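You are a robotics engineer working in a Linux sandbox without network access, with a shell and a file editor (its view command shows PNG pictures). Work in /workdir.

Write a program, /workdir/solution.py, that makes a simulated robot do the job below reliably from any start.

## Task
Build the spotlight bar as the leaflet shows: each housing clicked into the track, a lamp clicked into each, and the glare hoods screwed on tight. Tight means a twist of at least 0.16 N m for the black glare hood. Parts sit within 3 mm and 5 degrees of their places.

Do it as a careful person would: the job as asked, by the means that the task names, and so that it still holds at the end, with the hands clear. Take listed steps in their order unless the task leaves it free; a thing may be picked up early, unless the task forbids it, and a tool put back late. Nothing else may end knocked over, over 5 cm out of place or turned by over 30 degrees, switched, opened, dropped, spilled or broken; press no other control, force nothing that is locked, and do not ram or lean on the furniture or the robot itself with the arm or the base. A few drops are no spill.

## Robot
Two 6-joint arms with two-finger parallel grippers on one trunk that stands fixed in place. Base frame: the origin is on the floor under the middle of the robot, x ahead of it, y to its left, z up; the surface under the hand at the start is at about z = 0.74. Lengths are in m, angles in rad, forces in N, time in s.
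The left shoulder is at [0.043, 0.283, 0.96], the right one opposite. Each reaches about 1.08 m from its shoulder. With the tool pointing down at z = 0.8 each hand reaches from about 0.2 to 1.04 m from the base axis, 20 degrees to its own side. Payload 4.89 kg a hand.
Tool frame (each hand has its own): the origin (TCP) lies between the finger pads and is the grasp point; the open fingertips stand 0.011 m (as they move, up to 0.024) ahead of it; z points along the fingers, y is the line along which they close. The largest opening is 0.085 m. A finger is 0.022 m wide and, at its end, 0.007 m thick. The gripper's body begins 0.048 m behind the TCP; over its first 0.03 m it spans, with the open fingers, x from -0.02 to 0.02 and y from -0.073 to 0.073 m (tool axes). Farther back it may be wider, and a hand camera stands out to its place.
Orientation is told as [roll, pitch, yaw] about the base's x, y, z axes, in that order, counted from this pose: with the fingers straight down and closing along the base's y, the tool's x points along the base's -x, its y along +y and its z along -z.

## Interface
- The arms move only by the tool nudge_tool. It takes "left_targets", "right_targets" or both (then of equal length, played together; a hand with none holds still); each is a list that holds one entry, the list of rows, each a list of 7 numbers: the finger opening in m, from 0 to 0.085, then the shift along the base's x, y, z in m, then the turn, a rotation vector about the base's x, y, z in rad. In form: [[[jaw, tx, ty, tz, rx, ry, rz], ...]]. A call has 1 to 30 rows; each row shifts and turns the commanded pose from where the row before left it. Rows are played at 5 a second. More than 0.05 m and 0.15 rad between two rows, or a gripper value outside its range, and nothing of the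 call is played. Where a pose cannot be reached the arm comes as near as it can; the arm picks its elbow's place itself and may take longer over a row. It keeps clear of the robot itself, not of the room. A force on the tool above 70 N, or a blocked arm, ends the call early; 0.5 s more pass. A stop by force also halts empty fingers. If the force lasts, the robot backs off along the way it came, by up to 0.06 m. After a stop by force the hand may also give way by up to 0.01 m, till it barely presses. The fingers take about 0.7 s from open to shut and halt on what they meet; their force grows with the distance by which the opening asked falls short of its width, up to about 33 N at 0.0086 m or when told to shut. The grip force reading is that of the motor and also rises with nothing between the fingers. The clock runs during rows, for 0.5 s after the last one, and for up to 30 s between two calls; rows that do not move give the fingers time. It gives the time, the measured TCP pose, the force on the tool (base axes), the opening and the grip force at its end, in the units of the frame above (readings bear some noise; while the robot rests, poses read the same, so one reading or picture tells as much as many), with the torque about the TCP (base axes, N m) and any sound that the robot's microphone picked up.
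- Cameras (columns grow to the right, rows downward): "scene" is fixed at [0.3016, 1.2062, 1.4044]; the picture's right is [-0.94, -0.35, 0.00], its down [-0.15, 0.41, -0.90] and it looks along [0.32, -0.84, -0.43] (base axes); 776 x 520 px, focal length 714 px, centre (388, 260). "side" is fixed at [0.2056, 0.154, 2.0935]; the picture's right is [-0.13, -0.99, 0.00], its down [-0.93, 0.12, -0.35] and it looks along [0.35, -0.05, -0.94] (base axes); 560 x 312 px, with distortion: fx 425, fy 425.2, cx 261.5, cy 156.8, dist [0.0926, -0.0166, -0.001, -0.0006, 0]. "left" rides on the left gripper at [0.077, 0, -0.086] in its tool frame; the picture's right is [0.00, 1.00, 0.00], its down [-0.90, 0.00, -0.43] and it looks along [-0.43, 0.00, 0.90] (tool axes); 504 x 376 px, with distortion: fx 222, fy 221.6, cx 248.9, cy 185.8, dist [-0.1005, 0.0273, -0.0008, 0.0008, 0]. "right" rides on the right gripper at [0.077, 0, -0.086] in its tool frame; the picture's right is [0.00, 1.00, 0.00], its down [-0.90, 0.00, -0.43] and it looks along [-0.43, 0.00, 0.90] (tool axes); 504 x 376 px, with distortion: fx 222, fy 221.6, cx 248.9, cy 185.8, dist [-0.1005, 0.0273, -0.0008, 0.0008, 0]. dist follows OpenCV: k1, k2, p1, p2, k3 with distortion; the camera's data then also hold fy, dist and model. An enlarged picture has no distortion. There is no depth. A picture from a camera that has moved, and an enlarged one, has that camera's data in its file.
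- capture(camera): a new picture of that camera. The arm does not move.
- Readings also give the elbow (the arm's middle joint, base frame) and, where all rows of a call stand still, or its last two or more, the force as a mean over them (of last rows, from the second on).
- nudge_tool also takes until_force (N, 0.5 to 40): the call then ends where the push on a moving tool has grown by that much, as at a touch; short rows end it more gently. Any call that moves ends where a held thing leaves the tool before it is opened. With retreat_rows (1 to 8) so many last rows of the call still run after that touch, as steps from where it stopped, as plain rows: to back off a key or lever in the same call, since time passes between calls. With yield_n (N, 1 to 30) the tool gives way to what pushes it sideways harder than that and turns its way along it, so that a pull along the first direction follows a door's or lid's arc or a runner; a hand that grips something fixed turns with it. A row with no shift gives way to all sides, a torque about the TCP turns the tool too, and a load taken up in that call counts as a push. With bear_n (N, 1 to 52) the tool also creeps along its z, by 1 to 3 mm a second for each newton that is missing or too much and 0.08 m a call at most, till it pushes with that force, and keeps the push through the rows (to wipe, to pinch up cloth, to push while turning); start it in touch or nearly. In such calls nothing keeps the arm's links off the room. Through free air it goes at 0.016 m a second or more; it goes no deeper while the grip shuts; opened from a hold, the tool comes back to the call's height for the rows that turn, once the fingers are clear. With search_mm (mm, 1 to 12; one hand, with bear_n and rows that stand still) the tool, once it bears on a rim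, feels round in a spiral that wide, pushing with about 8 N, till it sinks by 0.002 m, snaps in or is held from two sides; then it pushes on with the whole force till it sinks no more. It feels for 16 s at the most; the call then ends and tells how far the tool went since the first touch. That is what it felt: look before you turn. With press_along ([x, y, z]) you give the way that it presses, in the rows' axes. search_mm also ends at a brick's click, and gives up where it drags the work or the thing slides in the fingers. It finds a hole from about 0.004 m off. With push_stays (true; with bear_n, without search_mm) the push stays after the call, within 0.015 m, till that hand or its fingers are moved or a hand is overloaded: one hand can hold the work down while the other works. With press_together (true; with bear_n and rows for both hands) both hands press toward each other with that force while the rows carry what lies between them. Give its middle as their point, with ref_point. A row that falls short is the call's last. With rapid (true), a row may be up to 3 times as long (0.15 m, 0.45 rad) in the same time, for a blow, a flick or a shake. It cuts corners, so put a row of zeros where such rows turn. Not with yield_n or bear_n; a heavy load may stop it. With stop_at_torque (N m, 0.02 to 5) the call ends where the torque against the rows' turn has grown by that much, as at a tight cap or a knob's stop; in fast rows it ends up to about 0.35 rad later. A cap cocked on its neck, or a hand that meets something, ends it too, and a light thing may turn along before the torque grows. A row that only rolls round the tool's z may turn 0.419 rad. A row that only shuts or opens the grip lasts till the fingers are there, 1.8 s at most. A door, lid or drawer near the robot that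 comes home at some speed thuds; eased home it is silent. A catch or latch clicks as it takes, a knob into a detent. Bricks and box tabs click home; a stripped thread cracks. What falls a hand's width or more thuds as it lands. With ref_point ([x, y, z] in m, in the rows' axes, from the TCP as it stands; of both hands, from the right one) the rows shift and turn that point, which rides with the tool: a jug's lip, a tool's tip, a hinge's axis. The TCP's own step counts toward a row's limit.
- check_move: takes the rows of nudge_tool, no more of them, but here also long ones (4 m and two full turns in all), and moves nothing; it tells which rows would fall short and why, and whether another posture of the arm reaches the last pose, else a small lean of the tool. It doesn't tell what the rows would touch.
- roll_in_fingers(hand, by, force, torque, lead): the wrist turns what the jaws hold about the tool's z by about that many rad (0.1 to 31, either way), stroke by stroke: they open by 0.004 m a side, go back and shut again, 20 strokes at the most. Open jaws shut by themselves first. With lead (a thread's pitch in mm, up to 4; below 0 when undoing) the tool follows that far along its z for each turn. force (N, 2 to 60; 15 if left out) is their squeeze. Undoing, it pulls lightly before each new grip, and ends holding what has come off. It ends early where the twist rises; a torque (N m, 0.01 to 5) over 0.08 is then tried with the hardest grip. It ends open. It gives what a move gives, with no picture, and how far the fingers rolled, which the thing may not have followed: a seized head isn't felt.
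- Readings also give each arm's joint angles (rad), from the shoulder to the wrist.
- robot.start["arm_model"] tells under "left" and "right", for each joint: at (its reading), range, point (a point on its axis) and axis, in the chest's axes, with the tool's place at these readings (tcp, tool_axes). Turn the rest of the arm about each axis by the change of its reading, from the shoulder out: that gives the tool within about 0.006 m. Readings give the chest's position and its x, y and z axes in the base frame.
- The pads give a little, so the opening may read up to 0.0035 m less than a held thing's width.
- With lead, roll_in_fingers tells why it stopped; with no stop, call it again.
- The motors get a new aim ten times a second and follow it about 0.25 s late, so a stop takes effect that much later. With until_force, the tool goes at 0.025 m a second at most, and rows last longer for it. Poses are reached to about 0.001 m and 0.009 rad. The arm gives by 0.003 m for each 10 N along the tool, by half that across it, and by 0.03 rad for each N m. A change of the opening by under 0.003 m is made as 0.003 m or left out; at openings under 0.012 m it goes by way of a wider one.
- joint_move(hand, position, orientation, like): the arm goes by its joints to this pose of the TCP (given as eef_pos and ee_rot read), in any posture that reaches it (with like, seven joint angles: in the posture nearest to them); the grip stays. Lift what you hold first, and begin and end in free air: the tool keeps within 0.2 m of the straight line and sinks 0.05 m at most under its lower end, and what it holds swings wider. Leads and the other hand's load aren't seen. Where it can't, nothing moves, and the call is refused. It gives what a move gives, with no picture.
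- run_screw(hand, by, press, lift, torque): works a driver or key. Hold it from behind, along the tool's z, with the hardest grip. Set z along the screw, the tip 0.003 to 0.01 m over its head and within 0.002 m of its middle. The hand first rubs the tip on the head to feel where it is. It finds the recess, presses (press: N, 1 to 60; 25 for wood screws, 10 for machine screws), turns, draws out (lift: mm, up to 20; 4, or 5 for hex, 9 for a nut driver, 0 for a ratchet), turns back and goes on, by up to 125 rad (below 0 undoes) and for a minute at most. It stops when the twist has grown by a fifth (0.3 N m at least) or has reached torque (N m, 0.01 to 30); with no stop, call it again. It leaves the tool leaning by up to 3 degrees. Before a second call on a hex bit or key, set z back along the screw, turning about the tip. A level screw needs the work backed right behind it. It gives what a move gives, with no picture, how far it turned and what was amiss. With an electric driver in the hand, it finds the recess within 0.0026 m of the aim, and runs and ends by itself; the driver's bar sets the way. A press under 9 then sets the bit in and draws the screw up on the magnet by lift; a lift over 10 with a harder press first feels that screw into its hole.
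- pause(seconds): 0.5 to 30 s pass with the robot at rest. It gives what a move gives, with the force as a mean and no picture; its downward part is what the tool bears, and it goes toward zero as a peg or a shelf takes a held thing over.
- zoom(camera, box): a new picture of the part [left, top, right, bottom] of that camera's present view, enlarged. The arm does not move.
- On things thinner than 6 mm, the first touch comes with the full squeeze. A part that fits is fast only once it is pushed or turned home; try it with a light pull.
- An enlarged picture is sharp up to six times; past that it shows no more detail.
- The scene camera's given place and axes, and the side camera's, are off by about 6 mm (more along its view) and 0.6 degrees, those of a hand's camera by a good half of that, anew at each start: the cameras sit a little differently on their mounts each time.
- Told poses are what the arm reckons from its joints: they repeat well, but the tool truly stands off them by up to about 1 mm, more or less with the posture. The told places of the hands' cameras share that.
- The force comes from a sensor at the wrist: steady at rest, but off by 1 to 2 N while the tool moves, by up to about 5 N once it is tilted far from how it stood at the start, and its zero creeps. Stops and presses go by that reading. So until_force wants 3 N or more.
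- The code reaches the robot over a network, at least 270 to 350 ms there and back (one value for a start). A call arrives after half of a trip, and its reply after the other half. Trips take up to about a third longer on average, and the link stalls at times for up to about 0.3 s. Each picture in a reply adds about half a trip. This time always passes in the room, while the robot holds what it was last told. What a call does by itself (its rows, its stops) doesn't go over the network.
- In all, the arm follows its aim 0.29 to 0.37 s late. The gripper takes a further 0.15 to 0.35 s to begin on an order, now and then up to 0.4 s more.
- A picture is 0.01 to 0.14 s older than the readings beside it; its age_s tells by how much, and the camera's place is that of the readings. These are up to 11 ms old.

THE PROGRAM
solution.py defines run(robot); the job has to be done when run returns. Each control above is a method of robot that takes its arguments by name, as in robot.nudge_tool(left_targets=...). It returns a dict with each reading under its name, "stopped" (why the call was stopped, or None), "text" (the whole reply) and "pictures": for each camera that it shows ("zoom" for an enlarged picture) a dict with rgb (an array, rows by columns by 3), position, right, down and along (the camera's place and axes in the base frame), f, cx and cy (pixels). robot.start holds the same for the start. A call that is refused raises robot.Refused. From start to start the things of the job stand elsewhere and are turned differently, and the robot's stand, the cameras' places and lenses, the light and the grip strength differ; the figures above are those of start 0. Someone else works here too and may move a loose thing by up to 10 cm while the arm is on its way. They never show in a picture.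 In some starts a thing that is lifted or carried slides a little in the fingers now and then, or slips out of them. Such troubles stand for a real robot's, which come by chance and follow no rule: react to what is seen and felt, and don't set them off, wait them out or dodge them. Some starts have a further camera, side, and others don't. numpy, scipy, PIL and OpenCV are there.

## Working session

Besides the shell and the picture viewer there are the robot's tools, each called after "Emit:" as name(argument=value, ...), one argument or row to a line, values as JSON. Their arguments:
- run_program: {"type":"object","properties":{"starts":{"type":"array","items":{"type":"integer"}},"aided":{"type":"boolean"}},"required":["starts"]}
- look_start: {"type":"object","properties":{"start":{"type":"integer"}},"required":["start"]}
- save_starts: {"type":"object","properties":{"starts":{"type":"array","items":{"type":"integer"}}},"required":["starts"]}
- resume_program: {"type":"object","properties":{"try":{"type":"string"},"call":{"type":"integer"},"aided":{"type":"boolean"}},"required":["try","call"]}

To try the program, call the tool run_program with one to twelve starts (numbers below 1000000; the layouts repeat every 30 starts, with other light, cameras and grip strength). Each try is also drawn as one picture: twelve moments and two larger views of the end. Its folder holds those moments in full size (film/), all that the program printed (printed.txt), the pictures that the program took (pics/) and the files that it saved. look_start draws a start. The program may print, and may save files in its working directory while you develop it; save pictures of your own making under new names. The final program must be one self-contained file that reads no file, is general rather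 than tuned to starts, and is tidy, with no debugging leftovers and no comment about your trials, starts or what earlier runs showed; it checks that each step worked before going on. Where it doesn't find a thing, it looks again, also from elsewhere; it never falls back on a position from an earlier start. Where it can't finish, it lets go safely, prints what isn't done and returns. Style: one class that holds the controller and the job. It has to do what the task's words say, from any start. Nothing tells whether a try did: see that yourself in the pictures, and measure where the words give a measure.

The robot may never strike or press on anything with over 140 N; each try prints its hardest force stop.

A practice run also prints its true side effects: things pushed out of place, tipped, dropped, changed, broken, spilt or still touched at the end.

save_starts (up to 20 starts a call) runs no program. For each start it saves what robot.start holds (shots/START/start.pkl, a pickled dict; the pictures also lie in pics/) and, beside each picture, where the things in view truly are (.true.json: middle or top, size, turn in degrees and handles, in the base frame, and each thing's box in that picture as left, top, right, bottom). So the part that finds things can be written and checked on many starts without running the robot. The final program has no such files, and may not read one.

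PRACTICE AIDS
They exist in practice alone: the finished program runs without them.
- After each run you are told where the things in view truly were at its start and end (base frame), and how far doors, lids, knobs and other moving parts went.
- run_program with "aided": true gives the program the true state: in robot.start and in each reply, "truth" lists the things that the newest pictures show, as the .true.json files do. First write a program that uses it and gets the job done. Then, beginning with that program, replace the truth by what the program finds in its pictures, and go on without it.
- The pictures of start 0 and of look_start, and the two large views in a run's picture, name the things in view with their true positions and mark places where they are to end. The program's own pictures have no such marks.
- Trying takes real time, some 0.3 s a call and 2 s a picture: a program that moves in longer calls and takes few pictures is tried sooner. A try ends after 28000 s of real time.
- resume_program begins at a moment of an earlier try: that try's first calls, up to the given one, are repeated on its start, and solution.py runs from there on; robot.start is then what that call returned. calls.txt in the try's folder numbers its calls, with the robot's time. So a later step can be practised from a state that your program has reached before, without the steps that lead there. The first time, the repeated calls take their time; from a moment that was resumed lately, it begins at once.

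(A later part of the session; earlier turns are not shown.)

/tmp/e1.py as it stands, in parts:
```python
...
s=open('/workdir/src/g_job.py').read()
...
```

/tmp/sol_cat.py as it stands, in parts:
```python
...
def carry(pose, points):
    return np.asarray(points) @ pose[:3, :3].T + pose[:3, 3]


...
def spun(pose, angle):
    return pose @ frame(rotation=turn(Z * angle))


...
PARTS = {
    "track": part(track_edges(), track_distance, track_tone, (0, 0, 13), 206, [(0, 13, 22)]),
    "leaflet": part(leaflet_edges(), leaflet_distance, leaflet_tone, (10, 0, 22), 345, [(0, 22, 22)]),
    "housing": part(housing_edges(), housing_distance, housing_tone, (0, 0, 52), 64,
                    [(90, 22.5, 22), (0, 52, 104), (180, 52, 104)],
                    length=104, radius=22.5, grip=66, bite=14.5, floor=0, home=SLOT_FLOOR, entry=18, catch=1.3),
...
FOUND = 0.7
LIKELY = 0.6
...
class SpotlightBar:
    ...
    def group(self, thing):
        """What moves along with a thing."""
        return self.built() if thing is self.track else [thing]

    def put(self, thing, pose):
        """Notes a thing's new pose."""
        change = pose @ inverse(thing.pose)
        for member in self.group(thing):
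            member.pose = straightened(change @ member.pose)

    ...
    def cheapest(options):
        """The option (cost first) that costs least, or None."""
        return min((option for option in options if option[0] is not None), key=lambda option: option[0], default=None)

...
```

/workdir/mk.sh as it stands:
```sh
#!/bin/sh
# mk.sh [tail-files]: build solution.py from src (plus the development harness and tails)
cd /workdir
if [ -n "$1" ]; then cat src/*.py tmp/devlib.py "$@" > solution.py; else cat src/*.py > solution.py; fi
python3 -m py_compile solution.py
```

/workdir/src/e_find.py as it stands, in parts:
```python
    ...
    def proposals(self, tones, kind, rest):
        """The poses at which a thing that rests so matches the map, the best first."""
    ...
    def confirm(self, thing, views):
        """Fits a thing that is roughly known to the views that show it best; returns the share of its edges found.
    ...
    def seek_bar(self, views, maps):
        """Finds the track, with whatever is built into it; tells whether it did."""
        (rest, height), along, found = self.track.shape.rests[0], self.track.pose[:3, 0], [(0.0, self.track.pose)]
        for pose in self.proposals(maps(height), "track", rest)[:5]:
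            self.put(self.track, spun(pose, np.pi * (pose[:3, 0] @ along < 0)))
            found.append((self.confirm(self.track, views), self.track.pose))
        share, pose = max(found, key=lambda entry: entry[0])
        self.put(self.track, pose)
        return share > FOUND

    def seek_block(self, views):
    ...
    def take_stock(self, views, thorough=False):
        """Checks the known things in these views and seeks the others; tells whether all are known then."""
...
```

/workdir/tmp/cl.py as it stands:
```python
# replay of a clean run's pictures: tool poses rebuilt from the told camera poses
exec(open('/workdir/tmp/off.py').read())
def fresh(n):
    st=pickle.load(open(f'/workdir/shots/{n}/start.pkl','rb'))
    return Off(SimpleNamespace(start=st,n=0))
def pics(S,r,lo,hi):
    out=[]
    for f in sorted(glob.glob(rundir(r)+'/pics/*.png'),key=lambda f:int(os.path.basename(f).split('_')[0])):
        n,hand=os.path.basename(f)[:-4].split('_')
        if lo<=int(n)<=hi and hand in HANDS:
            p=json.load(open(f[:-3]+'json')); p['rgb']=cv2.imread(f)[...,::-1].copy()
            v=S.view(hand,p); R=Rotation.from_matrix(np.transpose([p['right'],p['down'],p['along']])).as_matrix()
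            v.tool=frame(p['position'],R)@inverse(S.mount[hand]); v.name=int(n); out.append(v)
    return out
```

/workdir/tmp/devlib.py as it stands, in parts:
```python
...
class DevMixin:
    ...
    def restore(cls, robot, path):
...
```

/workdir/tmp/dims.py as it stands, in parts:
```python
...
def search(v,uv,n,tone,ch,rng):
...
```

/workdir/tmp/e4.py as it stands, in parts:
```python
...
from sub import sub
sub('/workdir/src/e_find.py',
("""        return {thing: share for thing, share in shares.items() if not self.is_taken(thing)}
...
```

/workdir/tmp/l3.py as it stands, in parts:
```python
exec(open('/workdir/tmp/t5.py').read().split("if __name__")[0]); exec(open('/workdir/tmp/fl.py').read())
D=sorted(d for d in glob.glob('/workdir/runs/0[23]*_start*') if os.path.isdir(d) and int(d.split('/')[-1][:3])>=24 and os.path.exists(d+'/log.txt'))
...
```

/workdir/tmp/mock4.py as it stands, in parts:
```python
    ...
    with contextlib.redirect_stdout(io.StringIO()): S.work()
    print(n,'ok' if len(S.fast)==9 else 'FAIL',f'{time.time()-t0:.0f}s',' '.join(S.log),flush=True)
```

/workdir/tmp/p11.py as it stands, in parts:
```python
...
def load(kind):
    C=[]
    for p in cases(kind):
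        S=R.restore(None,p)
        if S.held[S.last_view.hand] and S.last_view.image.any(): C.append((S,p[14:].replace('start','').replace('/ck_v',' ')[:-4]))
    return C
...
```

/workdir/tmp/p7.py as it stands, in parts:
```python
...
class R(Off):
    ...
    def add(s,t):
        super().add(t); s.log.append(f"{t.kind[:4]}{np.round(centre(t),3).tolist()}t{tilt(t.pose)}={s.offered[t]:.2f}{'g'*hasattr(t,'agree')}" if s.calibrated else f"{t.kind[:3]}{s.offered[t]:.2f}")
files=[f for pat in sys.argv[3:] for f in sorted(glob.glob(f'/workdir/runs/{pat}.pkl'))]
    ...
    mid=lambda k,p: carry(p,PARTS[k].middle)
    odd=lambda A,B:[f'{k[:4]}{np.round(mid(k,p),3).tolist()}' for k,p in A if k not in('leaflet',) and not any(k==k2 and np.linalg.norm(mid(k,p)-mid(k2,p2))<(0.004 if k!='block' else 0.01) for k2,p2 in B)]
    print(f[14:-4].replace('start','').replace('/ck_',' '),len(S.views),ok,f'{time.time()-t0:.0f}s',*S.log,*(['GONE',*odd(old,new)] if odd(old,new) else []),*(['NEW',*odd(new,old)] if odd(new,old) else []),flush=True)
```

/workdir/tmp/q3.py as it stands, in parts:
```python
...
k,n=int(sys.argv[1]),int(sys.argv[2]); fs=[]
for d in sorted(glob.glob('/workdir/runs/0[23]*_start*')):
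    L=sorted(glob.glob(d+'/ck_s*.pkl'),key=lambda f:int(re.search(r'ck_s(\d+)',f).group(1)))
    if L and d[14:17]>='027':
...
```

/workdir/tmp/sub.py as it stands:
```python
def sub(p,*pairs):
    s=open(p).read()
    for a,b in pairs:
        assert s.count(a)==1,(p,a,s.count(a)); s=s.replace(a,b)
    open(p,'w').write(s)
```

View /workdir/tmp/m.png

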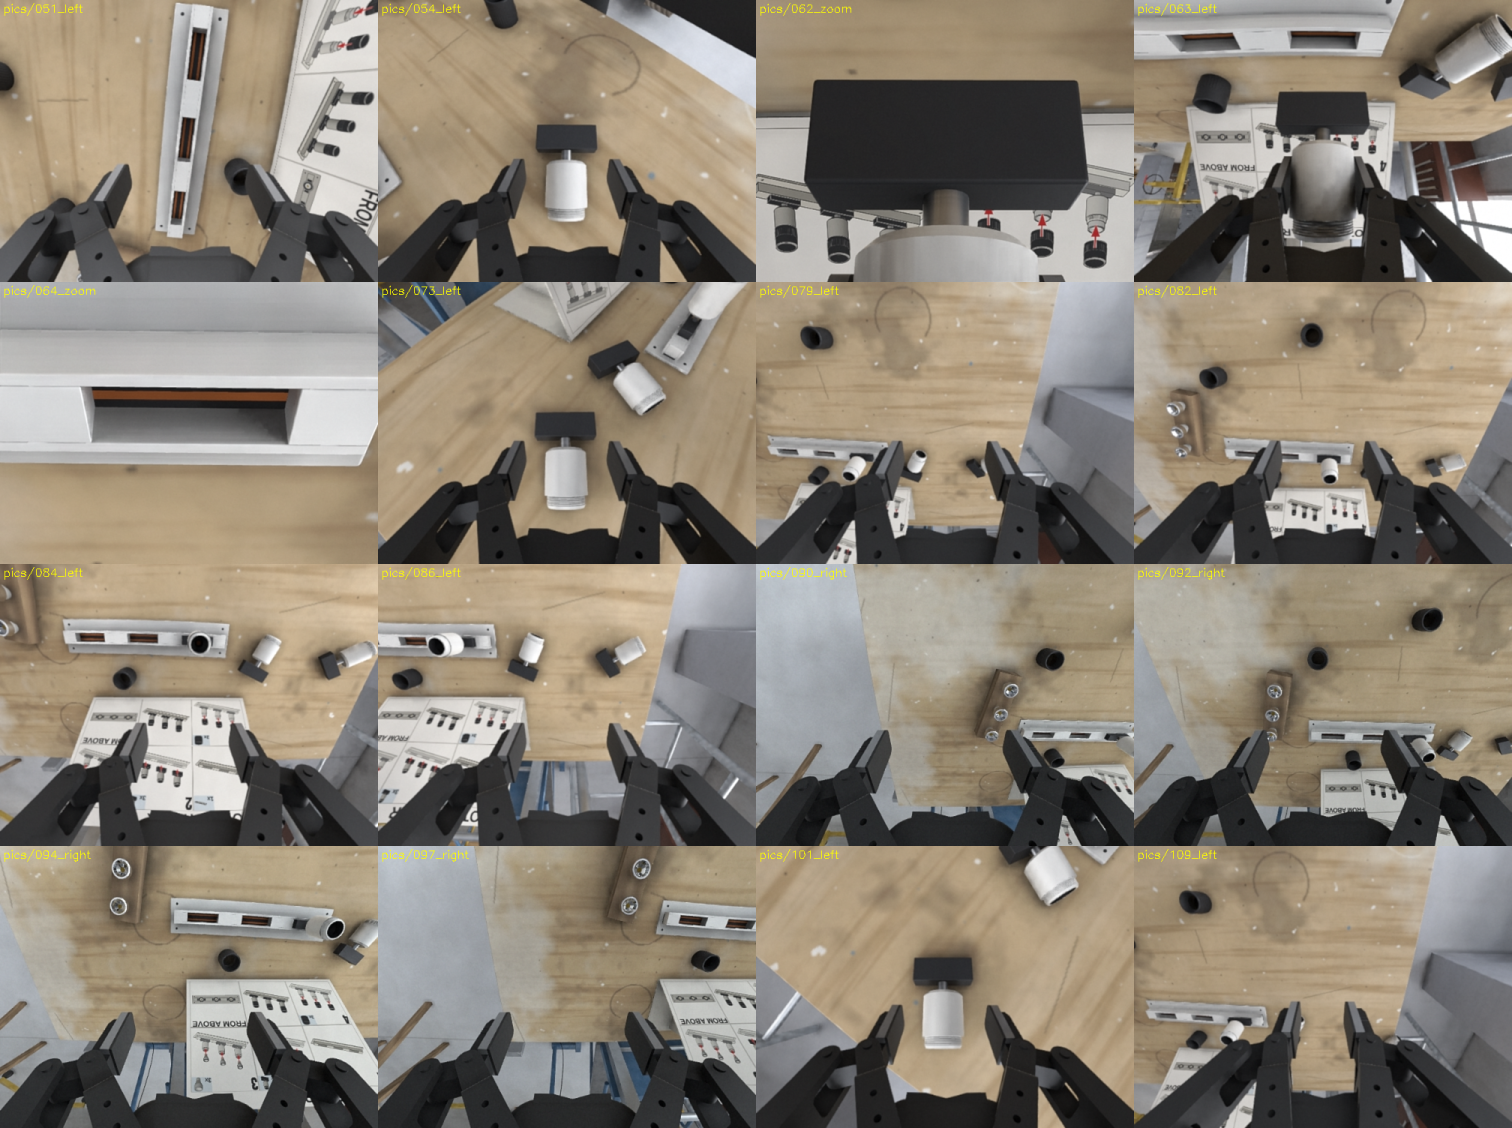

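```bash
cd /workdir && python3 - <<'EOF'
import sys; sys.path.insert(0,'tmp')
from sub import sub
sub('src/e_find.py',
('''        (rest, height), along, found = self.track.shape.rests[0], self.track.pose[:3, 0], [(0.0, self.track.pose)]
        for pose in self.proposals(maps(height), "track", rest)[:5]:
            self.put(self.track, spun(pose, np.pi * (pose[:3, 0] @ along < 0)))
            found.append((self.confirm(self.track, views), self.track.pose))
        share, pose = max(found, key=lambda entry: entry[0])
        self.put(self.track, pose)
        return share > FOUND
''','''        (rest, height), start, found = self.track.shape.rests[0], self.track.pose, []
        for rank, pose in enumerate(self.proposals(maps(height), "track", rest)[:5]):
            self.put(self.track, spun(pose, np.pi * (pose[:3, 0] @ start[:3, 0] < 0)))
            if (share := self.confirm(self.track, views)) > LIKELY:
                found.append((0.05 * rank - share, self.track.pose))
        self.put(self.track, self.cheapest(found)[1] if found else start)
        return bool(found)
'''))
EOF
cat > tmp/q4.py <<'EOF'
exec(open('/workdir/tmp/fl.py').read())
# first surveys: take_stock with the new confirm, against what the run found after calibration
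class R(Off):
    def accept(s, shares, needed): s.offered=shares; super().accept(shares,needed)
    def add(s,t): super().add(t); s.log.append(f"{t.kind[:3]}{s.offered[t]:.2f}")
k,n=int(sys.argv[1]),int(sys.argv[2])
ds=[d for d in sorted(glob.glob('/workdir/runs/0[23]*_start*')) if glob.glob(d+'/ck_s*.pkl') and d[14:17]>='027' and d[14:17]!='031']
for d in ds[k::n]:
    L=sorted(glob.glob(d+'/ck_s*.pkl'),key=lambda f:int(re.search(r'ck_s(\d+)',f).group(1)))
    S=R.restore(None,L[0]); S.log=[]; t0=time.time()
    for k,v in dict(last_seen={},slipped=set(),random=np.random.default_rng(0),sounds='').items(): S.__dict__.setdefault(k,v)
    ok=S.take_stock(S.views,False)
    ref=next(f for f in L if R.restore(None,f).calibrated)
    old=pickle.load(open(ref.replace('ck_s','things_'),'rb')); new=[(t.kind,t.pose) for t in S.things]
    mid=lambda k,p: carry(p,PARTS[k].middle)
    odd=lambda A,B:[f'{k[:4]}{np.round(mid(k,p),3).tolist()}' for k,p in A if not any(k==k2 and np.linalg.norm(mid(k,p)-mid(k2,p2))<(0.016 if k not in('block','leaflet') else 0.025) for k2,p2 in B)]
    print(d[14:].replace('start',''),ok,f'{time.time()-t0:.0f}s',*S.log,*(['GONE',*odd(old,new)] if odd(old,new) else []),*(['NEW',*odd(new,old)] if odd(new,old) else []),flush=True)
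EOF
for k in 0 1; do OMP_NUM_THREADS=1 timeout 570 python3 tmp/q4.py $k 2 > tmp/q4_$k.txt 2>&1 & done; wait; cat tmp/q4_?.txt | sort
```

```text
027_420 True 22s lea1.00 hou0.91 hou0.88 hou0.82 hoo1.00 hoo1.00 hoo1.00 lam0.88 lam0.85 lam0.82
027_421 True 18s lea1.00 hou0.99 hou0.97 hou0.95 hoo1.00 hoo1.00 hoo1.00 lam0.90 lam0.85 lam0.82
027_422 True 18s lea1.00 hou0.95 hou0.93 hou0.86 hoo1.00 hoo1.00 hoo1.00 lam0.84 lam0.82 lam0.79
027_423 True 17s lea1.00 hou0.99 hou0.97 hou0.97 hoo1.00 hoo1.00 hoo1.00 lam0.91 lam0.89 lam0.82
027_424 True 18s lea1.00 hou0.91 hou0.87 hou0.84 hoo1.00 hoo1.00 hoo1.00 lam0.91 lam0.90 lam0.84
027_425 True 20s lea0.95 hou0.97 hou0.89 hou0.88 hoo1.00 hoo1.00 hoo1.00 lam0.86 lam0.86 lam0.80
027_426 True 21s lea1.00 hou0.96 hou0.95 hou0.94 hoo1.00 hoo1.00 hoo0.99 lam0.91 lam0.91 lam0.85
027_427 True 22s lea1.00 hou0.91 hou0.90 hou0.86 hoo1.00 hoo1.00 hoo1.00 lam0.87 lam0.76 lam0.72
027_428 True 20s lea1.00 hou0.96 hou0.91 hou0.88 hoo1.00 hoo1.00 hoo0.96 lam0.87 lam0.87 lam0.84
027_429 True 19s lea1.00 hou0.96 hou0.93 hou0.89 hoo1.00 hoo1.00 hoo0.99 lam0.89 lam0.85 lam0.75
027_430 True 17s lea1.00 hou0.97 hou0.91 hou0.90 hoo1.00 hoo1.00 hoo0.98 lam0.88 lam0.88 lam0.82
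027_431 True 20s lea1.00 hou0.94 hou0.94 hou0.90 hoo1.00 hoo0.99 hoo0.98 lam0.91 lam0.86 lam0.77
028_432 True 21s lea0.98 hou0.97 hou0.89 hou0.87 hoo1.00 hoo1.00 hoo1.00 lam0.91 lam0.89 lam0.83
028_433 True 21s lea0.95 hou0.95 hou0.91 hou0.86 hoo0.99 hoo0.98 hoo0.95 lam0.91 lam0.89 lam0.82
028_434 True 22s lea1.00 hou0.96 hou0.94 hou0.86 hoo1.00 hoo1.00 hoo0.96 lam0.89 lam0.87 lam0.83
028_435 True 16s lea1.00 hou0.98 hou0.95 hou0.86 hoo1.00 hoo1.00 hoo0.96 lam0.83 lam0.82 lam0.80 NEW lamp[0.726, -0.359, 0.782]
028_436 True 20s lea1.00 hou0.94 hou0.90 hou0.89 hoo1.00 hoo1.00 hoo0.99 lam0.88 lam0.88 lam0.80
028_437 True 19s lea1.00 hou0.92 hou0.90 hou0.89 hoo1.00 hoo1.00 hoo0.97 lam0.90 lam0.88 lam0.83
028_438 True 18s lea1.00 hou0.90 hou0.89 hou0.88 hoo1.00 hoo1.00 hoo0.99 lam0.86 lam0.85 lam0.81
028_439 True 20s lea1.00 hou0.96 hou0.94 hou0.90 hoo1.00 hoo1.00 hoo0.99 lam0.87 lam0.85 lam0.84 GONE leaf[1.115, -0.042, 0.762] NEW leaf[0.933, -0.005, 0.762]
028_440 True 20s lea0.99 hou0.97 hou0.95 hou0.88 hoo1.00 hoo1.00 hoo1.00 lam0.91 lam0.87 lam0.85
028_441 True 20s lea1.00 hou0.95 hou0.88 hou0.86 hoo0.99 hoo0.99 hoo0.98 lam0.88 lam0.88 lam0.86
028_442 True 20s lea1.00 hou0.91 hou0.86 hou0.83 hoo1.00 hoo0.98 hoo0.98 lam0.90 lam0.89 lam0.76
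028_443 True 20s lea0.99 hou0.95 hou0.94 hou0.85 hoo1.00 hoo1.00 hoo1.00 lam0.89 lam0.87 lam0.84
029_444 True 15s lea1.00 hou0.98 hou0.89 hou0.88 hoo1.00 hoo1.00 hoo1.00 lam0.89 lam0.87 lam0.85
029_445 True 17s lea1.00 hou0.99 hou0.98 hou0.87 hoo1.00 hoo1.00 hoo1.00 lam0.88 lam0.79 lam0.77
029_446 True 21s lea1.00 hou0.93 hou0.90 hou0.90 hoo1.00 hoo1.00 hoo0.98 lam0.86 lam0.84 lam0.82
029_447 True 18s lea1.00 hou0.92 hou0.90 hou0.86 hoo1.00 hoo1.00 hoo1.00 lam0.90 lam0.90 lam0.87
029_448 True 23s lea1.00 hou0.95 hou0.92 hou0.90 hoo1.00 hoo1.00 hoo0.99 lam0.80 lam0.80 lam0.79
029_449 True 16s lea1.00 hou0.95 hou0.95 hou0.89 hoo1.00 hoo1.00 hoo0.97 lam0.91 lam0.89 lam0.87
029_450 True 24s lea1.00 hou0.90 hou0.86 hou0.84 hoo1.00 hoo1.00 hoo0.99 lam0.91 lam0.86 lam0.86
029_451 True 22s lea1.00 hou1.00 hou0.98 hou0.96 hoo1.00 hoo1.00 hoo1.00 lam0.87 lam0.84 lam0.81
029_452 True 19s lea1.00 hou0.96 hou0.95 hou0.89 hoo1.00 hoo1.00 hoo1.00 lam0.85 lam0.84 lam0.79
029_453 True 19s lea1.00 hou0.98 hou0.96 hou0.96 hoo1.00 hoo1.00 hoo1.00 lam0.89 lam0.87 lam0.83
029_454 True 26s lea1.00 hou0.89 hou0.86 hou0.84 hoo1.00 hoo1.00 hoo1.00 lam0.91 lam0.89 lam0.82
029_455 True 22s lea0.95 hou0.97 hou0.90 hou0.86 hoo1.00 hoo1.00 hoo1.00 lam0.88 lam0.88 lam0.82
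030_486 True 28s lea1.00 hou0.95 hou0.94 hou0.94 hoo1.00 hoo1.00 hoo0.95 lam0.91 lam0.89 lam0.86
030_488 True 24s lea1.00 hou0.97 hou0.91 hou0.89 hoo1.00 hoo1.00 hoo1.00 lam0.89 lam0.87 lam0.86
030_490 True 27s lea0.99 hou0.98 hou0.93 hou0.91 hoo1.00 hoo1.00 hoo1.00 lam0.94 lam0.88 lam0.85
030_492 True 24s lea1.00 hou0.98 hou0.88 hou0.87 hoo1.00 hoo1.00 hoo1.00 lam0.90 lam0.88 lam0.83
030_495 True 22s lea1.00 hou0.98 hou0.95 hou0.93 hoo1.00 hoo1.00 hoo0.98 lam0.89 lam0.89 lam0.89
030_497 True 22s lea1.00 hou0.94 hou0.93 hou0.91 hoo1.00 hoo1.00 hoo1.00 lam0.93 lam0.91 lam0.82
030_499 True 22s lea1.00 hou0.95 hou0.94 hou0.93 hoo1.00 hoo1.00 hoo1.00 lam0.89 lam0.89 lam0.88
030_500 True 24s lea0.98 hou0.98 hou0.94 hou0.89 hoo1.00 hoo1.00 hoo0.99 lam0.90 lam0.87 lam0.86
030_502 True 22s lea1.00 hou0.91 hou0.88 hou0.86 hoo1.00 hoo1.00 hoo1.00 lam0.88 lam0.88 lam0.76
030_504 True 24s lea1.00 hou0.99 hou0.89 hou0.87 hoo1.00 hoo0.98 hoo0.95 lam0.87 lam0.86 lam0.85
030_506 True 25s lea1.00 hou0.87 hou0.86 hou0.86 hoo1.00 hoo1.00 hoo0.98 lam0.86 lam0.82 lam0.80
030_508 True 24s lea1.00 hou0.94 hou0.91 hou0.90 hoo1.00 hoo1.00 hoo1.00 lam0.86 lam0.81 lam0.80
033_604 True 25s lea1.00 hou0.92 hou0.85 hou0.85 hoo1.00 hoo1.00 hoo0.97 lam0.88 lam0.87 lam0.81
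033_610 True 25s lea0.99 hou0.97 hou0.93 hou0.88 hoo1.00 hoo1.00 hoo0.97 lam0.92 lam0.88 lam0.83
033_640 True 24s lea0.98 hou0.99 hou0.91 hou0.89 hoo1.00 hoo1.00 hoo1.00 lam0.92 lam0.92 lam0.86
033_670 True 23s lea0.98 hou0.96 hou0.90 hou0.88 hoo1.00 hoo1.00 hoo1.00 lam0.92 lam0.91 lam0.84
034_703 True 25s lea0.94 hou0.96 hou0.91 hou0.86 hoo1.00 hoo0.96 hoo0.94 lam0.90 lam0.88 lam0.83
```

```bash
cd /workdir; for r in 019 024 027 028 029 031 032 033 034 035; do for d in runs/${r}_start*; do cat $d/printed.txt; [ -f $d/log.txt ] || true; done; done | grep -o "the [a-z]* has slipped\|the [a-z]* isn't where it was\|no [a-z]* could be taken\|the fingers met[a-z ]*\|the fingers didn't[a-z ]*\|isn't in the fingers\|doesn't [a-z ]*\|didn't [a-z ]*\|a [a-z]* isn't where\|isn't to be seen\|jams" | sort | uniq -c | sort -rn; ls -d runs/0{19,24,27,28,29,31,32,33,34,35}_start* | wc -l
```

```text
     19 the housing has slipped
      9 the housing isn't where it was
      5 the hood isn't where it was
      4 the lamp isn't where it was
      3 the fingers met something on their way to the housing
      2 isn't to be seen
      1 the lamp has slipped
      1 the fingers didn't get the housing
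      1 the fingers didn't get the hood
      1 no housing could be taken
      1 no hood could be taken
      1 jams
92
```

```bash
cd /workdir && cat tmp/sab.py; ./mk.sh; cp solution.py tmp/clean_036.py; awk 'length>120' solution.py | wc -l
```

```text
class Sab(Dev):
    """drops parts on purpose"""
    def pick(s, thing, *a):
        s.fuse = None
        r = super().pick(thing, *a)
        if r and s.quota[thing.kind] > 0 and s.rng.random() < 0.75:
            s.fuse = s.rng.choice(FUSES)
        return r

    def next_step(s):
        return len(s.fast) < UPTO and super().next_step()

    def note_trouble(s, t):
        super().note_trouble(t); s.tr = getattr(s, 'tr', []) + [str(t)]
        if 'slipped' not in str(t) and s.tr[-3:] == [str(t)] * 3: raise SystemError('loop')

    def play(s, hand, steps, **o):
        th = s.held[hand]
        if th and getattr(s, 'fuse', None) is not None:
            s.fuse -= 1
            if s.fuse < 0:
                s.fuse = None; s.quota[th.kind] -= 1
                if 'bear_n' not in o: super().play(hand, steps[:s.rng.integers(len(steps) // 8, int(len(steps) * LATE) + 1) + 1], **o)
                print('DROP', th.kind, s.robot.n, (s.tool(hand) @ th.in_hand)[:3, 3].round(3))
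                j = s.jaw[hand]; z = [0.0] * 6
                s.note(s.robot.nudge_tool(**{hand + '_targets': [[[2 * th.shape.radius + 0.004] + z] * 4]}))
                s.note(s.robot.nudge_tool(**{hand + '_targets': [[[2 * th.shape.radius + 0.004, 0, 0, 0.02, 0, 0, 0]] * 2]}))
                s.jaw[hand] = 2 * th.shape.radius + 0.012
                return super().play(hand, np.zeros((1, 6)))
        return super().play(hand, steps, **o)


def run(robot):
    import io, contextlib
    buf = io.StringIO(); t0 = time.time()
    S = Sab(Tap(robot)); S.rng = np.random.default_rng(int(robot.start['pictures']['left']['rgb'].sum())); S.quota = dict(QUOTA)
    try:
        with contextlib.redirect_stdout(buf), contextlib.suppress(SystemError): S.work()
    finally:
        open('log.txt', 'w').write(buf.getvalue())
        L = buf.getvalue().splitlines()
        print('fast', len(S.fast), 'calls', S.robot.n, 'real', round(time.time() - t0), '|', ' | '.join(l.replace('Looking again, since ', '').replace(' has slipped out of the fingers', '!') for l in L if not l.startswith('[') or 'PUSH' in l or 'DOWN' in l or 'fallen' in l))


QUOTA = {'housing': 1, 'lamp': 1, 'hood': 1}; UPTO = 10; FUSES = [0, 0, 0, 1, 2]; LATE = 0.85
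0
```

Emit:
run_program(
  starts=[744,745,746,747,748,749,750,751,752,753,754,755],
)

```text
start 744: the program ran to its end; ended at 983 s after 386 calls; force stops 0; side effects: none; picture: runs/037_start744/film.png
truly, at the start (base frame, m): white lighting track middle [0.683, -0.092, 0.753], turned -179.0 degrees; white spot housing middle [0.715, 0.068, 0.762], turned 137.0 degrees; white spot housing middle [0.732, 0.22, 0.762], turned 31.0 degrees; white spot housing middle [0.794, 0.032, 0.762], turned 56.0 degrees; reflector lamp middle [0.627, -0.402, 0.782], turned -110.0 degrees; reflector lamp middle [0.691, -0.425, 0.782], turned -110.0 degrees; reflector lamp middle [0.755, -0.448, 0.782], turned -110.0 degrees; black glare hood middle [0.544, 0.051, 0.762], turned 111.0 degrees; black glare hood middle [0.425, -0.248, 0.762], turned 134.0 degrees; black glare hood middle [0.582, -0.284, 0.762], turned 49.0 degrees; wooden lamp block middle [0.691, -0.425, 0.757], turned -110.0 degrees; leaflet middle [1.009, -0.125, 0.873], turned -90.0 degrees
truly, at the end (base frame, m): white lighting track middle [0.683, -0.091, 0.753], turned -179.0 degrees; white spot housing middle [0.808, -0.089, 0.8], turned 1.0 degrees; white spot housing middle [0.558, -0.094, 0.8], turned 1.0 degrees; white spot housing middle [0.683, -0.091, 0.8], turned 1.0 degrees; reflector lamp middle [0.558, -0.094, 0.844], turned -79.0 degrees; reflector lamp middle [0.808, -0.089, 0.844], turned -99.0 degrees; reflector lamp middle [0.683, -0.091, 0.844], turned -80.0 degrees; black glare hood middle [0.683, -0.091, 0.863], turned 115.0 degrees; black glare hood middle [0.558, -0.094, 0.863], turned 171.0 degrees; black glare hood middle [0.808, -0.089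, 0.863], turned 59.0 degrees

start 745: the program ran to its end; ended at 1033 s after 379 calls; force stops 0; side effects: none; picture: runs/037_start745/film.png
truly, at the start (base frame, m): white lighting track middle [0.747, -0.034, 0.753], turned -89.0 degrees; white spot housing middle [0.572, 0.07, 0.762], turned 52.0 degrees; white spot housing middle [0.781, 0.245, 0.762], turned -88.0 degrees; white spot housing middle [0.875, 0.1, 0.762], turned 139.0 degrees; reflector lamp middle [0.761, -0.31, 0.782], turned -84.0 degrees; reflector lamp middle [0.829, -0.304, 0.782], turned -84.0 degrees; reflector lamp middle [0.896, -0.297, 0.782], turned -84.0 degrees; black glare hood middle [0.884, 0.24, 0.762], turned 118.0 degrees; black glare hood middle [0.651, -0.097, 0.762], turned -140.0 degrees; black glare hood middle [0.88, -0.104, 0.762], turned -107.0 degrees
truly, at the end (base frame, m): white lighting track middle [0.747, -0.034, 0.753], turned -90.0 degrees; white spot housing middle [0.746, 0.091, 0.8], turned 91.0 degrees; white spot housing middle [0.748, -0.159, 0.8], turned 91.0 degrees; white spot housing middle [0.747, -0.034, 0.8], turned 90.0 degrees; reflector lamp middle [0.746, 0.091, 0.844], turned -53.0 degrees; reflector lamp middle [0.748, -0.159, 0.844], turned -83.0 degrees; reflector lamp middle [0.747, -0.034, 0.844], turned -53.0 degrees; black glare hood middle [0.747, -0.034, 0.863], turned 100.0 degrees; black glare hood middle [0.748, -0.159, 0.863], turned -141.0 degrees; black glare hood middle [0.746, 0.091, 0.863], turned -88.0 degrees

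start 746: the program ran to its end; ended at 980 s after 382 calls; force stops 0; side effects: none; picture: runs/037_start746/film.png
truly, at the start (base frame, m): white lighting track middle [0.762, 0.037, 0.753], turned -88.0 degrees; white spot housing middle [0.801, 0.507, 0.762], turned -22.0 degrees; white spot housing middle [0.521, 0.308, 0.762], turned -146.0 degrees; white spot housing middle [0.968, 0.403, 0.762], turned 69.0 degrees; reflector lamp middle [0.648, -0.274, 0.782], turned -78.0 degrees; reflector lamp middle [0.715, -0.26, 0.782], turned -78.0 degrees; reflector lamp middle [0.781, -0.246, 0.782], turned -78.0 degrees; black glare hood middle [0.566, -0.02, 0.762], turned 121.0 degrees; black glare hood middle [0.639, 0.177, 0.762], turned -136.0 degrees; black glare hood middle [0.881, 0.134, 0.762], turned -144.0 degrees; wooden lamp block middle [0.715, -0.26, 0.757], turned -78.0 degrees
truly, at the end (base frame, m): white lighting track middle [0.762, 0.038, 0.753], turned -88.0 degrees; white spot housing middle [0.762, 0.038, 0.8], turned 93.0 degrees; white spot housing middle [0.757, 0.163, 0.8], turned 93.0 degrees; white spot housing middle [0.767, -0.087, 0.8], turned 92.0 degrees; reflector lamp middle [0.767, -0.087, 0.844], turned -75.0 degrees; reflector lamp middle [0.762, 0.038, 0.844], turned -46.0 degrees; reflector lamp middle [0.757, 0.163, 0.844], turned -47.0 degrees; black glare hood middle [0.762, 0.038, 0.863], turned 122.0 degrees; black glare hood middle [0.767, -0.087, 0.863], turned -157.0 degrees; black glare hood middle [0.757, 0.163, 0.863], turned -94.0 degrees

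start 747: the program ran to its end; ended at 963 s after 362 calls; force stops 0; side effects: none; picture: runs/037_start747/film.png
truly, at the start (base frame, m): white lighting track middle [0.672, 0.014, 0.753], turned -87.0 degrees; white spot housing middle [0.457, 0.219, 0.762], turned -130.0 degrees; white spot housing middle [0.646, 0.334, 0.762], turned -145.0 degrees; white spot housing middle [0.915, 0.292, 0.762], turned -176.0 degrees; reflector lamp middle [0.639, -0.364, 0.782], turned -76.0 degrees; reflector lamp middle [0.705, -0.347, 0.782], turned -76.0 degrees; reflector lamp middle [0.771, -0.33, 0.782], turned -76.0 degrees; black glare hood middle [0.454, -0.136, 0.762], turned -161.0 degrees; black glare hood middle [0.574, 0.006, 0.762], turned -84.0 degrees; black glare hood middle [0.788, 0.029, 0.762], turned -117.0 degrees; wooden lamp block middle [0.705, -0.347, 0.757], turned -76.0 degrees; leaflet middle [0.959, -0.025, 0.873], turned -90.0 degrees
truly, at the end (base frame, m): white lighting track middle [0.672, 0.015, 0.753], turned -88.0 degrees; white spot housing middle [0.677, -0.11, 0.8], turned 92.0 degrees; white spot housing middle [0.672, 0.015, 0.8], turned 92.0 degrees; white spot housing middle [0.667, 0.14, 0.8], turned 93.0 degrees; reflector lamp middle [0.677, -0.11, 0.844], turned -73.0 degrees; reflector lamp middle [0.672, 0.015, 0.844], turned -43.0 degrees; reflector lamp middle [0.667, 0.14, 0.844], turned -43.0 degrees; black glare hood middle [0.677, -0.11, 0.863], turned -149.0 degrees; black glare hood middle [0.667, 0.14, 0.863], turned -67.0 degrees; black glare hood middle [0.672, 0.015, 0.863], turned -90.0 degrees

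start 748: the program ran to its end; ended at 1460 s after 556 calls; force stops 0; side effects: none; picture: runs/037_start748/film.png
truly, at the start (base frame, m): white lighting track middle [0.646, 0.091, 0.753], turned -85.0 degrees; white spot housing middle [0.513, 0.411, 0.762], turned -67.0 degrees; white spot housing middle [0.468, 0.224, 0.762], turned 155.0 degrees; white spot housing middle [0.802, 0.489, 0.762], turned 31.0 degrees; reflector lamp middle [0.53, -0.206, 0.782], turned -91.0 degrees; reflector lamp middle [0.598, -0.208, 0.782], turned -91.0 degrees; reflector lamp middle [0.666, -0.209, 0.782], turned -91.0 degrees; black glare hood middle [0.773, 0.144, 0.762], turned -56.0 degrees; black glare hood middle [0.774, 0.001, 0.762], turned -139.0 degrees; black glare hood middle [0.502, -0.022, 0.762], turned 76.0 degrees; wooden lamp block middle [0.598, -0.208, 0.757], turned -91.0 degrees; leaflet middle [0.936, 0.082, 0.873], turned -94.0 degrees
truly, at the end (base frame, m): white lighting track middle [0.647, 0.091, 0.753], turned -85.0 degrees; white spot housing middle [0.647, 0.091, 0.8], turned -86.0 degrees; white spot housing middle [0.637, 0.216, 0.8], turned -85.0 degrees; white spot housing middle [0.657, -0.034, 0.8], turned 95.0 degrees; reflector lamp middle [0.637, 0.216, 0.844], turned -55.0 degrees; reflector lamp middle [0.657, -0.034, 0.844], turned -85.0 degrees; reflector lamp middle [0.647, 0.091, 0.844], turned -67.0 degrees; black glare hood middle [0.647, 0.091, 0.863], turned -73.0 degrees; black glare hood middle [0.637, 0.216, 0.863], turned -95.0 degrees; black glare hood middle [0.657, -0.034, 0.863], turned 87.0 degrees
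Looking again, since the housing has slipped out of the fingers.
Looking again, since the housing has slipped out of the fingers.
Looking again, since the hand met something.
Looking again, since the hand met something.
Looking again, since the housing has slipped out of the fingers.
Looking again, since the hand met something.
Looking again, since the hand met something.
Looking again, since the hand met something.
Looking again, since the housing has slipped out of the fingers.

start 749: the program ran to its end; ended at 964 s after 373 calls; force stops 0; side effects: none; picture: runs/037_start749/film.png
truly, at the start (base frame, m): white lighting track middle [0.672, -0.051, 0.753], turned -88.0 degrees; white spot housing middle [0.374, 0.121, 0.762], turned -36.0 degrees; white spot housing middle [0.539, 0.321, 0.762], turned -17.0 degrees; white spot housing middle [0.774, -0.06, 0.762], turned -175.0 degrees; reflector lamp middle [0.684, -0.36, 0.782], turned -85.0 degrees; reflector lamp middle [0.752, -0.353, 0.782], turned -85.0 degrees; reflector lamp middle [0.82, -0.347, 0.782], turned -85.0 degrees; black glare hood middle [0.551, 0.182, 0.762], turned -11.0 degrees; black glare hood middle [0.545, 0.011, 0.762], turned -56.0 degrees; black glare hood middle [0.729, -0.441, 0.762], turned 178.0 degrees; wooden lamp block middle [0.752, -0.353, 0.757], turned -85.0 degrees
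truly, at the end (base frame, m): white lighting track middle [0.671, -0.051, 0.753], turned -88.0 degrees; white spot housing middle [0.667, 0.074, 0.8], turned 92.0 degrees; white spot housing middle [0.671, -0.051, 0.8], turned 92.0 degrees; white spot housing middle [0.675, -0.176, 0.8], turned 92.0 degrees; reflector lamp middle [0.671, -0.051, 0.844], turned -53.0 degrees; reflector lamp middle [0.675, -0.176, 0.844], turned -83.0 degrees; reflector lamp middle [0.667, 0.074, 0.844], turned -51.0 degrees; black glare hood middle [0.671, -0.051, 0.863], turned -24.0 degrees; black glare hood middle [0.667, 0.074, 0.863], turned -44.0 degrees; black glare hood middle [0.675, -0.176, 0.863], turned -127.0 degrees

start 750: the program ran to its end; ended at 1221 s after 458 calls; force stops 0; side effects: none; picture: runs/037_start750/film.png
truly, at the start (base frame, m): white lighting track middle [0.756, 0.08, 0.753], turned 79.0 degrees; white spot housing middle [0.505, 0.395, 0.762], turned -166.0 degrees; white spot housing middle [0.876, 0.455, 0.762], turned 162.0 degrees; white spot housing middle [0.639, 0.374, 0.762], turned -135.0 degrees; reflector lamp middle [0.665, -0.221, 0.782], turned -118.0 degrees; reflector lamp middle [0.724, -0.253, 0.782], turned -118.0 degrees; reflector lamp middle [0.784, -0.286, 0.782], turned -118.0 degrees; black glare hood middle [0.767, 0.377, 0.762], turned -146.0 degrees; black glare hood middle [0.58, 0.009, 0.762], turned 132.0 degrees; black glare hood middle [0.622, -0.111, 0.762], turned 90.0 degrees; wooden lamp block middle [0.724, -0.253, 0.757], turned -118.0 degrees; leaflet middle [0.988, 0.163, 0.873], turned -89.0 degrees
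truly, at the end (base frame, m): white lighting track middle [0.756, 0.08, 0.753], turned 78.0 degrees; white spot housing middle [0.731, -0.042, 0.8], turned 78.0 degrees; white spot housing middle [0.756, 0.08, 0.8], turned 78.0 degrees; white spot housing middle [0.782, 0.203, 0.8], turned 78.0 degrees; reflector lamp middle [0.756, 0.08, 0.844], turned -100.0 degrees; reflector lamp middle [0.782, 0.203, 0.844], turned -105.0 degrees; reflector lamp middle [0.731, -0.042, 0.844], turned -100.0 degrees; black glare hood middle [0.782, 0.203, 0.863], turned -138.0 degrees; black glare hood middle [0.731, -0.042, 0.863], turned 140.0 degrees; black glare hood middle [0.756, 0.08, 0.863], turned 101.0 degrees
Looking again, since the housing has slipped out of the fingers.
Looking again, since the hood isn't where it was.

start 751: the program ran to its end; ended at 1158 s after 447 calls; force stops 0; side effects: none; picture: runs/037_start751/film.png
truly, at the start (base frame, m): white lighting track middle [0.72, -0.079, 0.753], turned -85.0 degrees; white spot housing middle [0.591, 0.082, 0.762], turned 35.0 degrees; white spot housing middle [0.927, 0.185, 0.762], turned 21.0 degrees; white spot housing middle [0.807, 0.338, 0.762], turned 135.0 degrees; reflector lamp middle [0.524, -0.401, 0.782], turned -66.0 degrees; reflector lamp middle [0.586, -0.373, 0.782], turned -66.0 degrees; reflector lamp middle [0.648, -0.346, 0.782], turned -66.0 degrees; black glare hood middle [0.834, -0.057, 0.762], turned -160.0 degrees; black glare hood middle [0.56, -0.105, 0.762], turned 98.0 degrees; black glare hood middle [0.502, -0.218, 0.762], turned 14.0 degrees; wooden lamp block middle [0.586, -0.373, 0.757], turned -66.0 degrees
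truly, at the end (base frame, m): white lighting track middle [0.72, -0.079, 0.753], turned -85.0 degrees; white spot housing middle [0.71, 0.046, 0.8], turned 95.0 degrees; white spot housing middle [0.731, -0.203, 0.8], turned 94.0 degrees; white spot housing middle [0.72, -0.079, 0.8], turned 95.0 degrees; reflector lamp middle [0.72, -0.079, 0.844], turned -61.0 degrees; reflector lamp middle [0.71, 0.046, 0.844], turned -22.0 degrees; reflector lamp middle [0.731, -0.203, 0.844], turned -62.0 degrees; black glare hood middle [0.731, -0.203, 0.863], turned -121.0 degrees; black glare hood middle [0.72, -0.079, 0.863], turned 113.0 degrees; black glare hood middle [0.71, 0.046, 0.863], turned 33.0 degrees; wooden lamp block middle [0.586, -0.374, 0.757], turned -66.0 degrees
Looking again, since the housing isn't where it was.
Looking again, since the housing has slipped out of the fingers.

start 752: the program ran to its end; ended at 955 s after 373 calls; force stops 0; side effects: none; picture: runs/037_start752/film.png
truly, at the start (base frame, m): white lighting track middle [0.771, 0.018, 0.753], turned -89.0 degrees; white spot housing middle [0.435, 0.209, 0.762], turned -11.0 degrees; white spot housing middle [0.657, 0.297, 0.762], turned -170.0 degrees; white spot housing middle [0.619, 0.06, 0.762], turned -37.0 degrees; reflector lamp middle [0.506, -0.267, 0.782], turned -93.0 degrees; reflector lamp middle [0.574, -0.27, 0.782], turned -93.0 degrees; reflector lamp middle [0.642, -0.274, 0.782], turned -93.0 degrees; black glare hood middle [0.646, -0.101, 0.762], turned -163.0 degrees; black glare hood middle [0.481, 0.045, 0.762], turned -13.0 degrees; black glare hood middle [0.771, -0.322, 0.762], turned -42.0 degrees; wooden lamp block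 middle [0.574, -0.27, 0.757], turned -93.0 degrees
truly, at the end (base frame, m): white lighting track middle [0.771, 0.018, 0.753], turned -89.0 degrees; white spot housing middle [0.769, 0.143, 0.8], turned 91.0 degrees; white spot housing middle [0.771, 0.018, 0.8], turned 90.0 degrees; white spot housing middle [0.772, -0.107, 0.8], turned 91.0 degrees; reflector lamp middle [0.771, 0.018, 0.844], turned -62.0 degrees; reflector lamp middle [0.769, 0.143, 0.844], turned -59.0 degrees; reflector lamp middle [0.772, -0.107, 0.844], turned -92.0 degrees; black glare hood middle [0.771, 0.018, 0.863], turned -164.0 degrees; black glare hood middle [0.769, 0.143, 0.863], turned 32.0 degrees; black glare hood middle [0.772, -0.107, 0.863], turned -10.0 degrees

start 753: the program ran to its end; ended at 972 s after 392 calls; force stops 0; side effects: none; picture: runs/037_start753/film.png
truly, at the start (base frame, m): white lighting track middle [0.518, -0.156, 0.753], turned 180.0 degrees; white spot housing middle [0.724, 0.122, 0.762], turned 64.0 degrees; white spot housing middle [0.653, 0.299, 0.762], turned 59.0 degrees; white spot housing middle [0.51, 0.189, 0.762], turned -6.0 degrees; reflector lamp middle [0.688, -0.353, 0.782], turned -55.0 degrees; reflector lamp middle [0.743, -0.314, 0.782], turned -55.0 degrees; reflector lamp middle [0.799, -0.275, 0.782], turned -55.0 degrees; black glare hood middle [0.56, -0.044, 0.762], turned 132.0 degrees; black glare hood middle [0.572, -0.4, 0.762], turned -9.0 degrees; black glare hood middle [0.676, -0.026, 0.762], turned 154.0 degrees; wooden lamp block middle [0.743, -0.314, 0.757], turned -55.0 degrees
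truly, at the end (base frame, m): white lighting track middle [0.518, -0.156, 0.753], turned 180.0 degrees; white spot housing middle [0.643, -0.157, 0.8], turned 0.0 degrees; white spot housing middle [0.393, -0.155, 0.8], turned 0.0 degrees; white spot housing middle [0.518, -0.156, 0.8], turned -1.0 degrees; reflector lamp middle [0.518, -0.156, 0.844], turned -28.0 degrees; reflector lamp middle [0.643, -0.157, 0.844], turned -56.0 degrees; reflector lamp middle [0.393, -0.155, 0.844], turned -25.0 degrees; black glare hood middle [0.393, -0.155, 0.863], turned 111.0 degrees; black glare hood middle [0.518, -0.156, 0.863], turned 25.0 degrees; black glare hood middle [0.643, -0.157, 0.863], turned 163.0 degrees

start 754: the program ran to its end; ended at 1005 s after 368 calls; force stops 0; side effects: none; picture: runs/037_start754/film.png
truly, at the start (base frame, m): white lighting track middle [0.68, -0.099, 0.753], turned -88.0 degrees; white spot housing middle [0.432, 0.055, 0.762], turned -167.0 degrees; white spot housing middle [0.807, -0.011, 0.762], turned -180.0 degrees; white spot housing middle [0.498, 0.0, 0.762], turned 138.0 degrees; reflector lamp middle [0.733, -0.42, 0.782], turned -103.0 degrees; reflector lamp middle [0.799, -0.435, 0.782], turned -103.0 degrees; reflector lamp middle [0.865, -0.45, 0.782], turned -103.0 degrees; black glare hood middle [0.526, -0.207, 0.762], turned 118.0 degrees; black glare hood middle [0.789, -0.255, 0.762], turned 154.0 degrees; black glare hood middle [0.8, -0.16, 0.762], turned 166.0 degrees; wooden lamp block middle [0.799, -0.435, 0.757], turned -103.0 degrees
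truly, at the end (base frame, m): white lighting track middle [0.679, -0.099, 0.753], turned -88.0 degrees; white spot housing middle [0.684, -0.224, 0.8], turned 92.0 degrees; white spot housing middle [0.674, 0.026, 0.8], turned 92.0 degrees; white spot housing middle [0.679, -0.099, 0.8], turned 92.0 degrees; reflector lamp middle [0.684, -0.224, 0.844], turned -101.0 degrees; reflector lamp middle [0.679, -0.099, 0.844], turned -102.0 degrees; reflector lamp middle [0.674, 0.026, 0.844], turned -71.0 degrees; black glare hood middle [0.684, -0.224, 0.863], turned 141.0 degrees; black glare hood middle [0.679, -0.099, 0.863], turned 143.0 degrees; black glare hood middle [0.674, 0.026, 0.863], turned -140.0 degrees

start 755: the program ran to its end; ended at 992 s after 390 calls; force stops 0; side effects: none; picture: runs/037_start755/film.png
truly, at the start (base frame, m): white lighting track middle [0.673, -0.051, 0.753], turned -88.0 degrees; white spot housing middle [0.389, 0.265, 0.762], turned 176.0 degrees; white spot housing middle [0.733, 0.246, 0.762], turned 118.0 degrees; white spot housing middle [0.817, 0.101, 0.762], turned 138.0 degrees; reflector lamp middle [0.557, -0.323, 0.782], turned -97.0 degrees; reflector lamp middle [0.624, -0.332, 0.782], turned -97.0 degrees; reflector lamp middle [0.692, -0.341, 0.782], turned -97.0 degrees; black glare hood middle [0.552, 0.208, 0.762], turned -62.0 degrees; black glare hood middle [0.506, -0.074, 0.762], turned 101.0 degrees; black glare hood middle [0.778, -0.014, 0.762], turned -47.0 degrees; wooden lamp block middle [0.624, -0.332, 0.757], turned -97.0 degrees; leaflet middle [0.959, -0.025, 0.873], turned -90.0 degrees
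truly, at the end (base frame, m): white lighting track middle [0.673, -0.052, 0.753], turned -88.0 degrees; white spot housing middle [0.673, -0.052, 0.8], turned 92.0 degrees; white spot housing middle [0.668, 0.073, 0.8], turned 92.0 degrees; white spot housing middle [0.677, -0.176, 0.8], turned 92.0 degrees; reflector lamp middle [0.668, 0.073, 0.844], turned -65.0 degrees; reflector lamp middle [0.677, -0.176, 0.844], turned -96.0 degrees; reflector lamp middle [0.673, -0.052, 0.844], turned -66.0 degrees; black glare hood middle [0.673, -0.052, 0.863], turned -77.0 degrees; black glare hood middle [0.668, 0.073, 0.863], turned 106.0 degrees; black glare hood middle [0.677, -0.176, 0.863], turned -99.0 degrees
```

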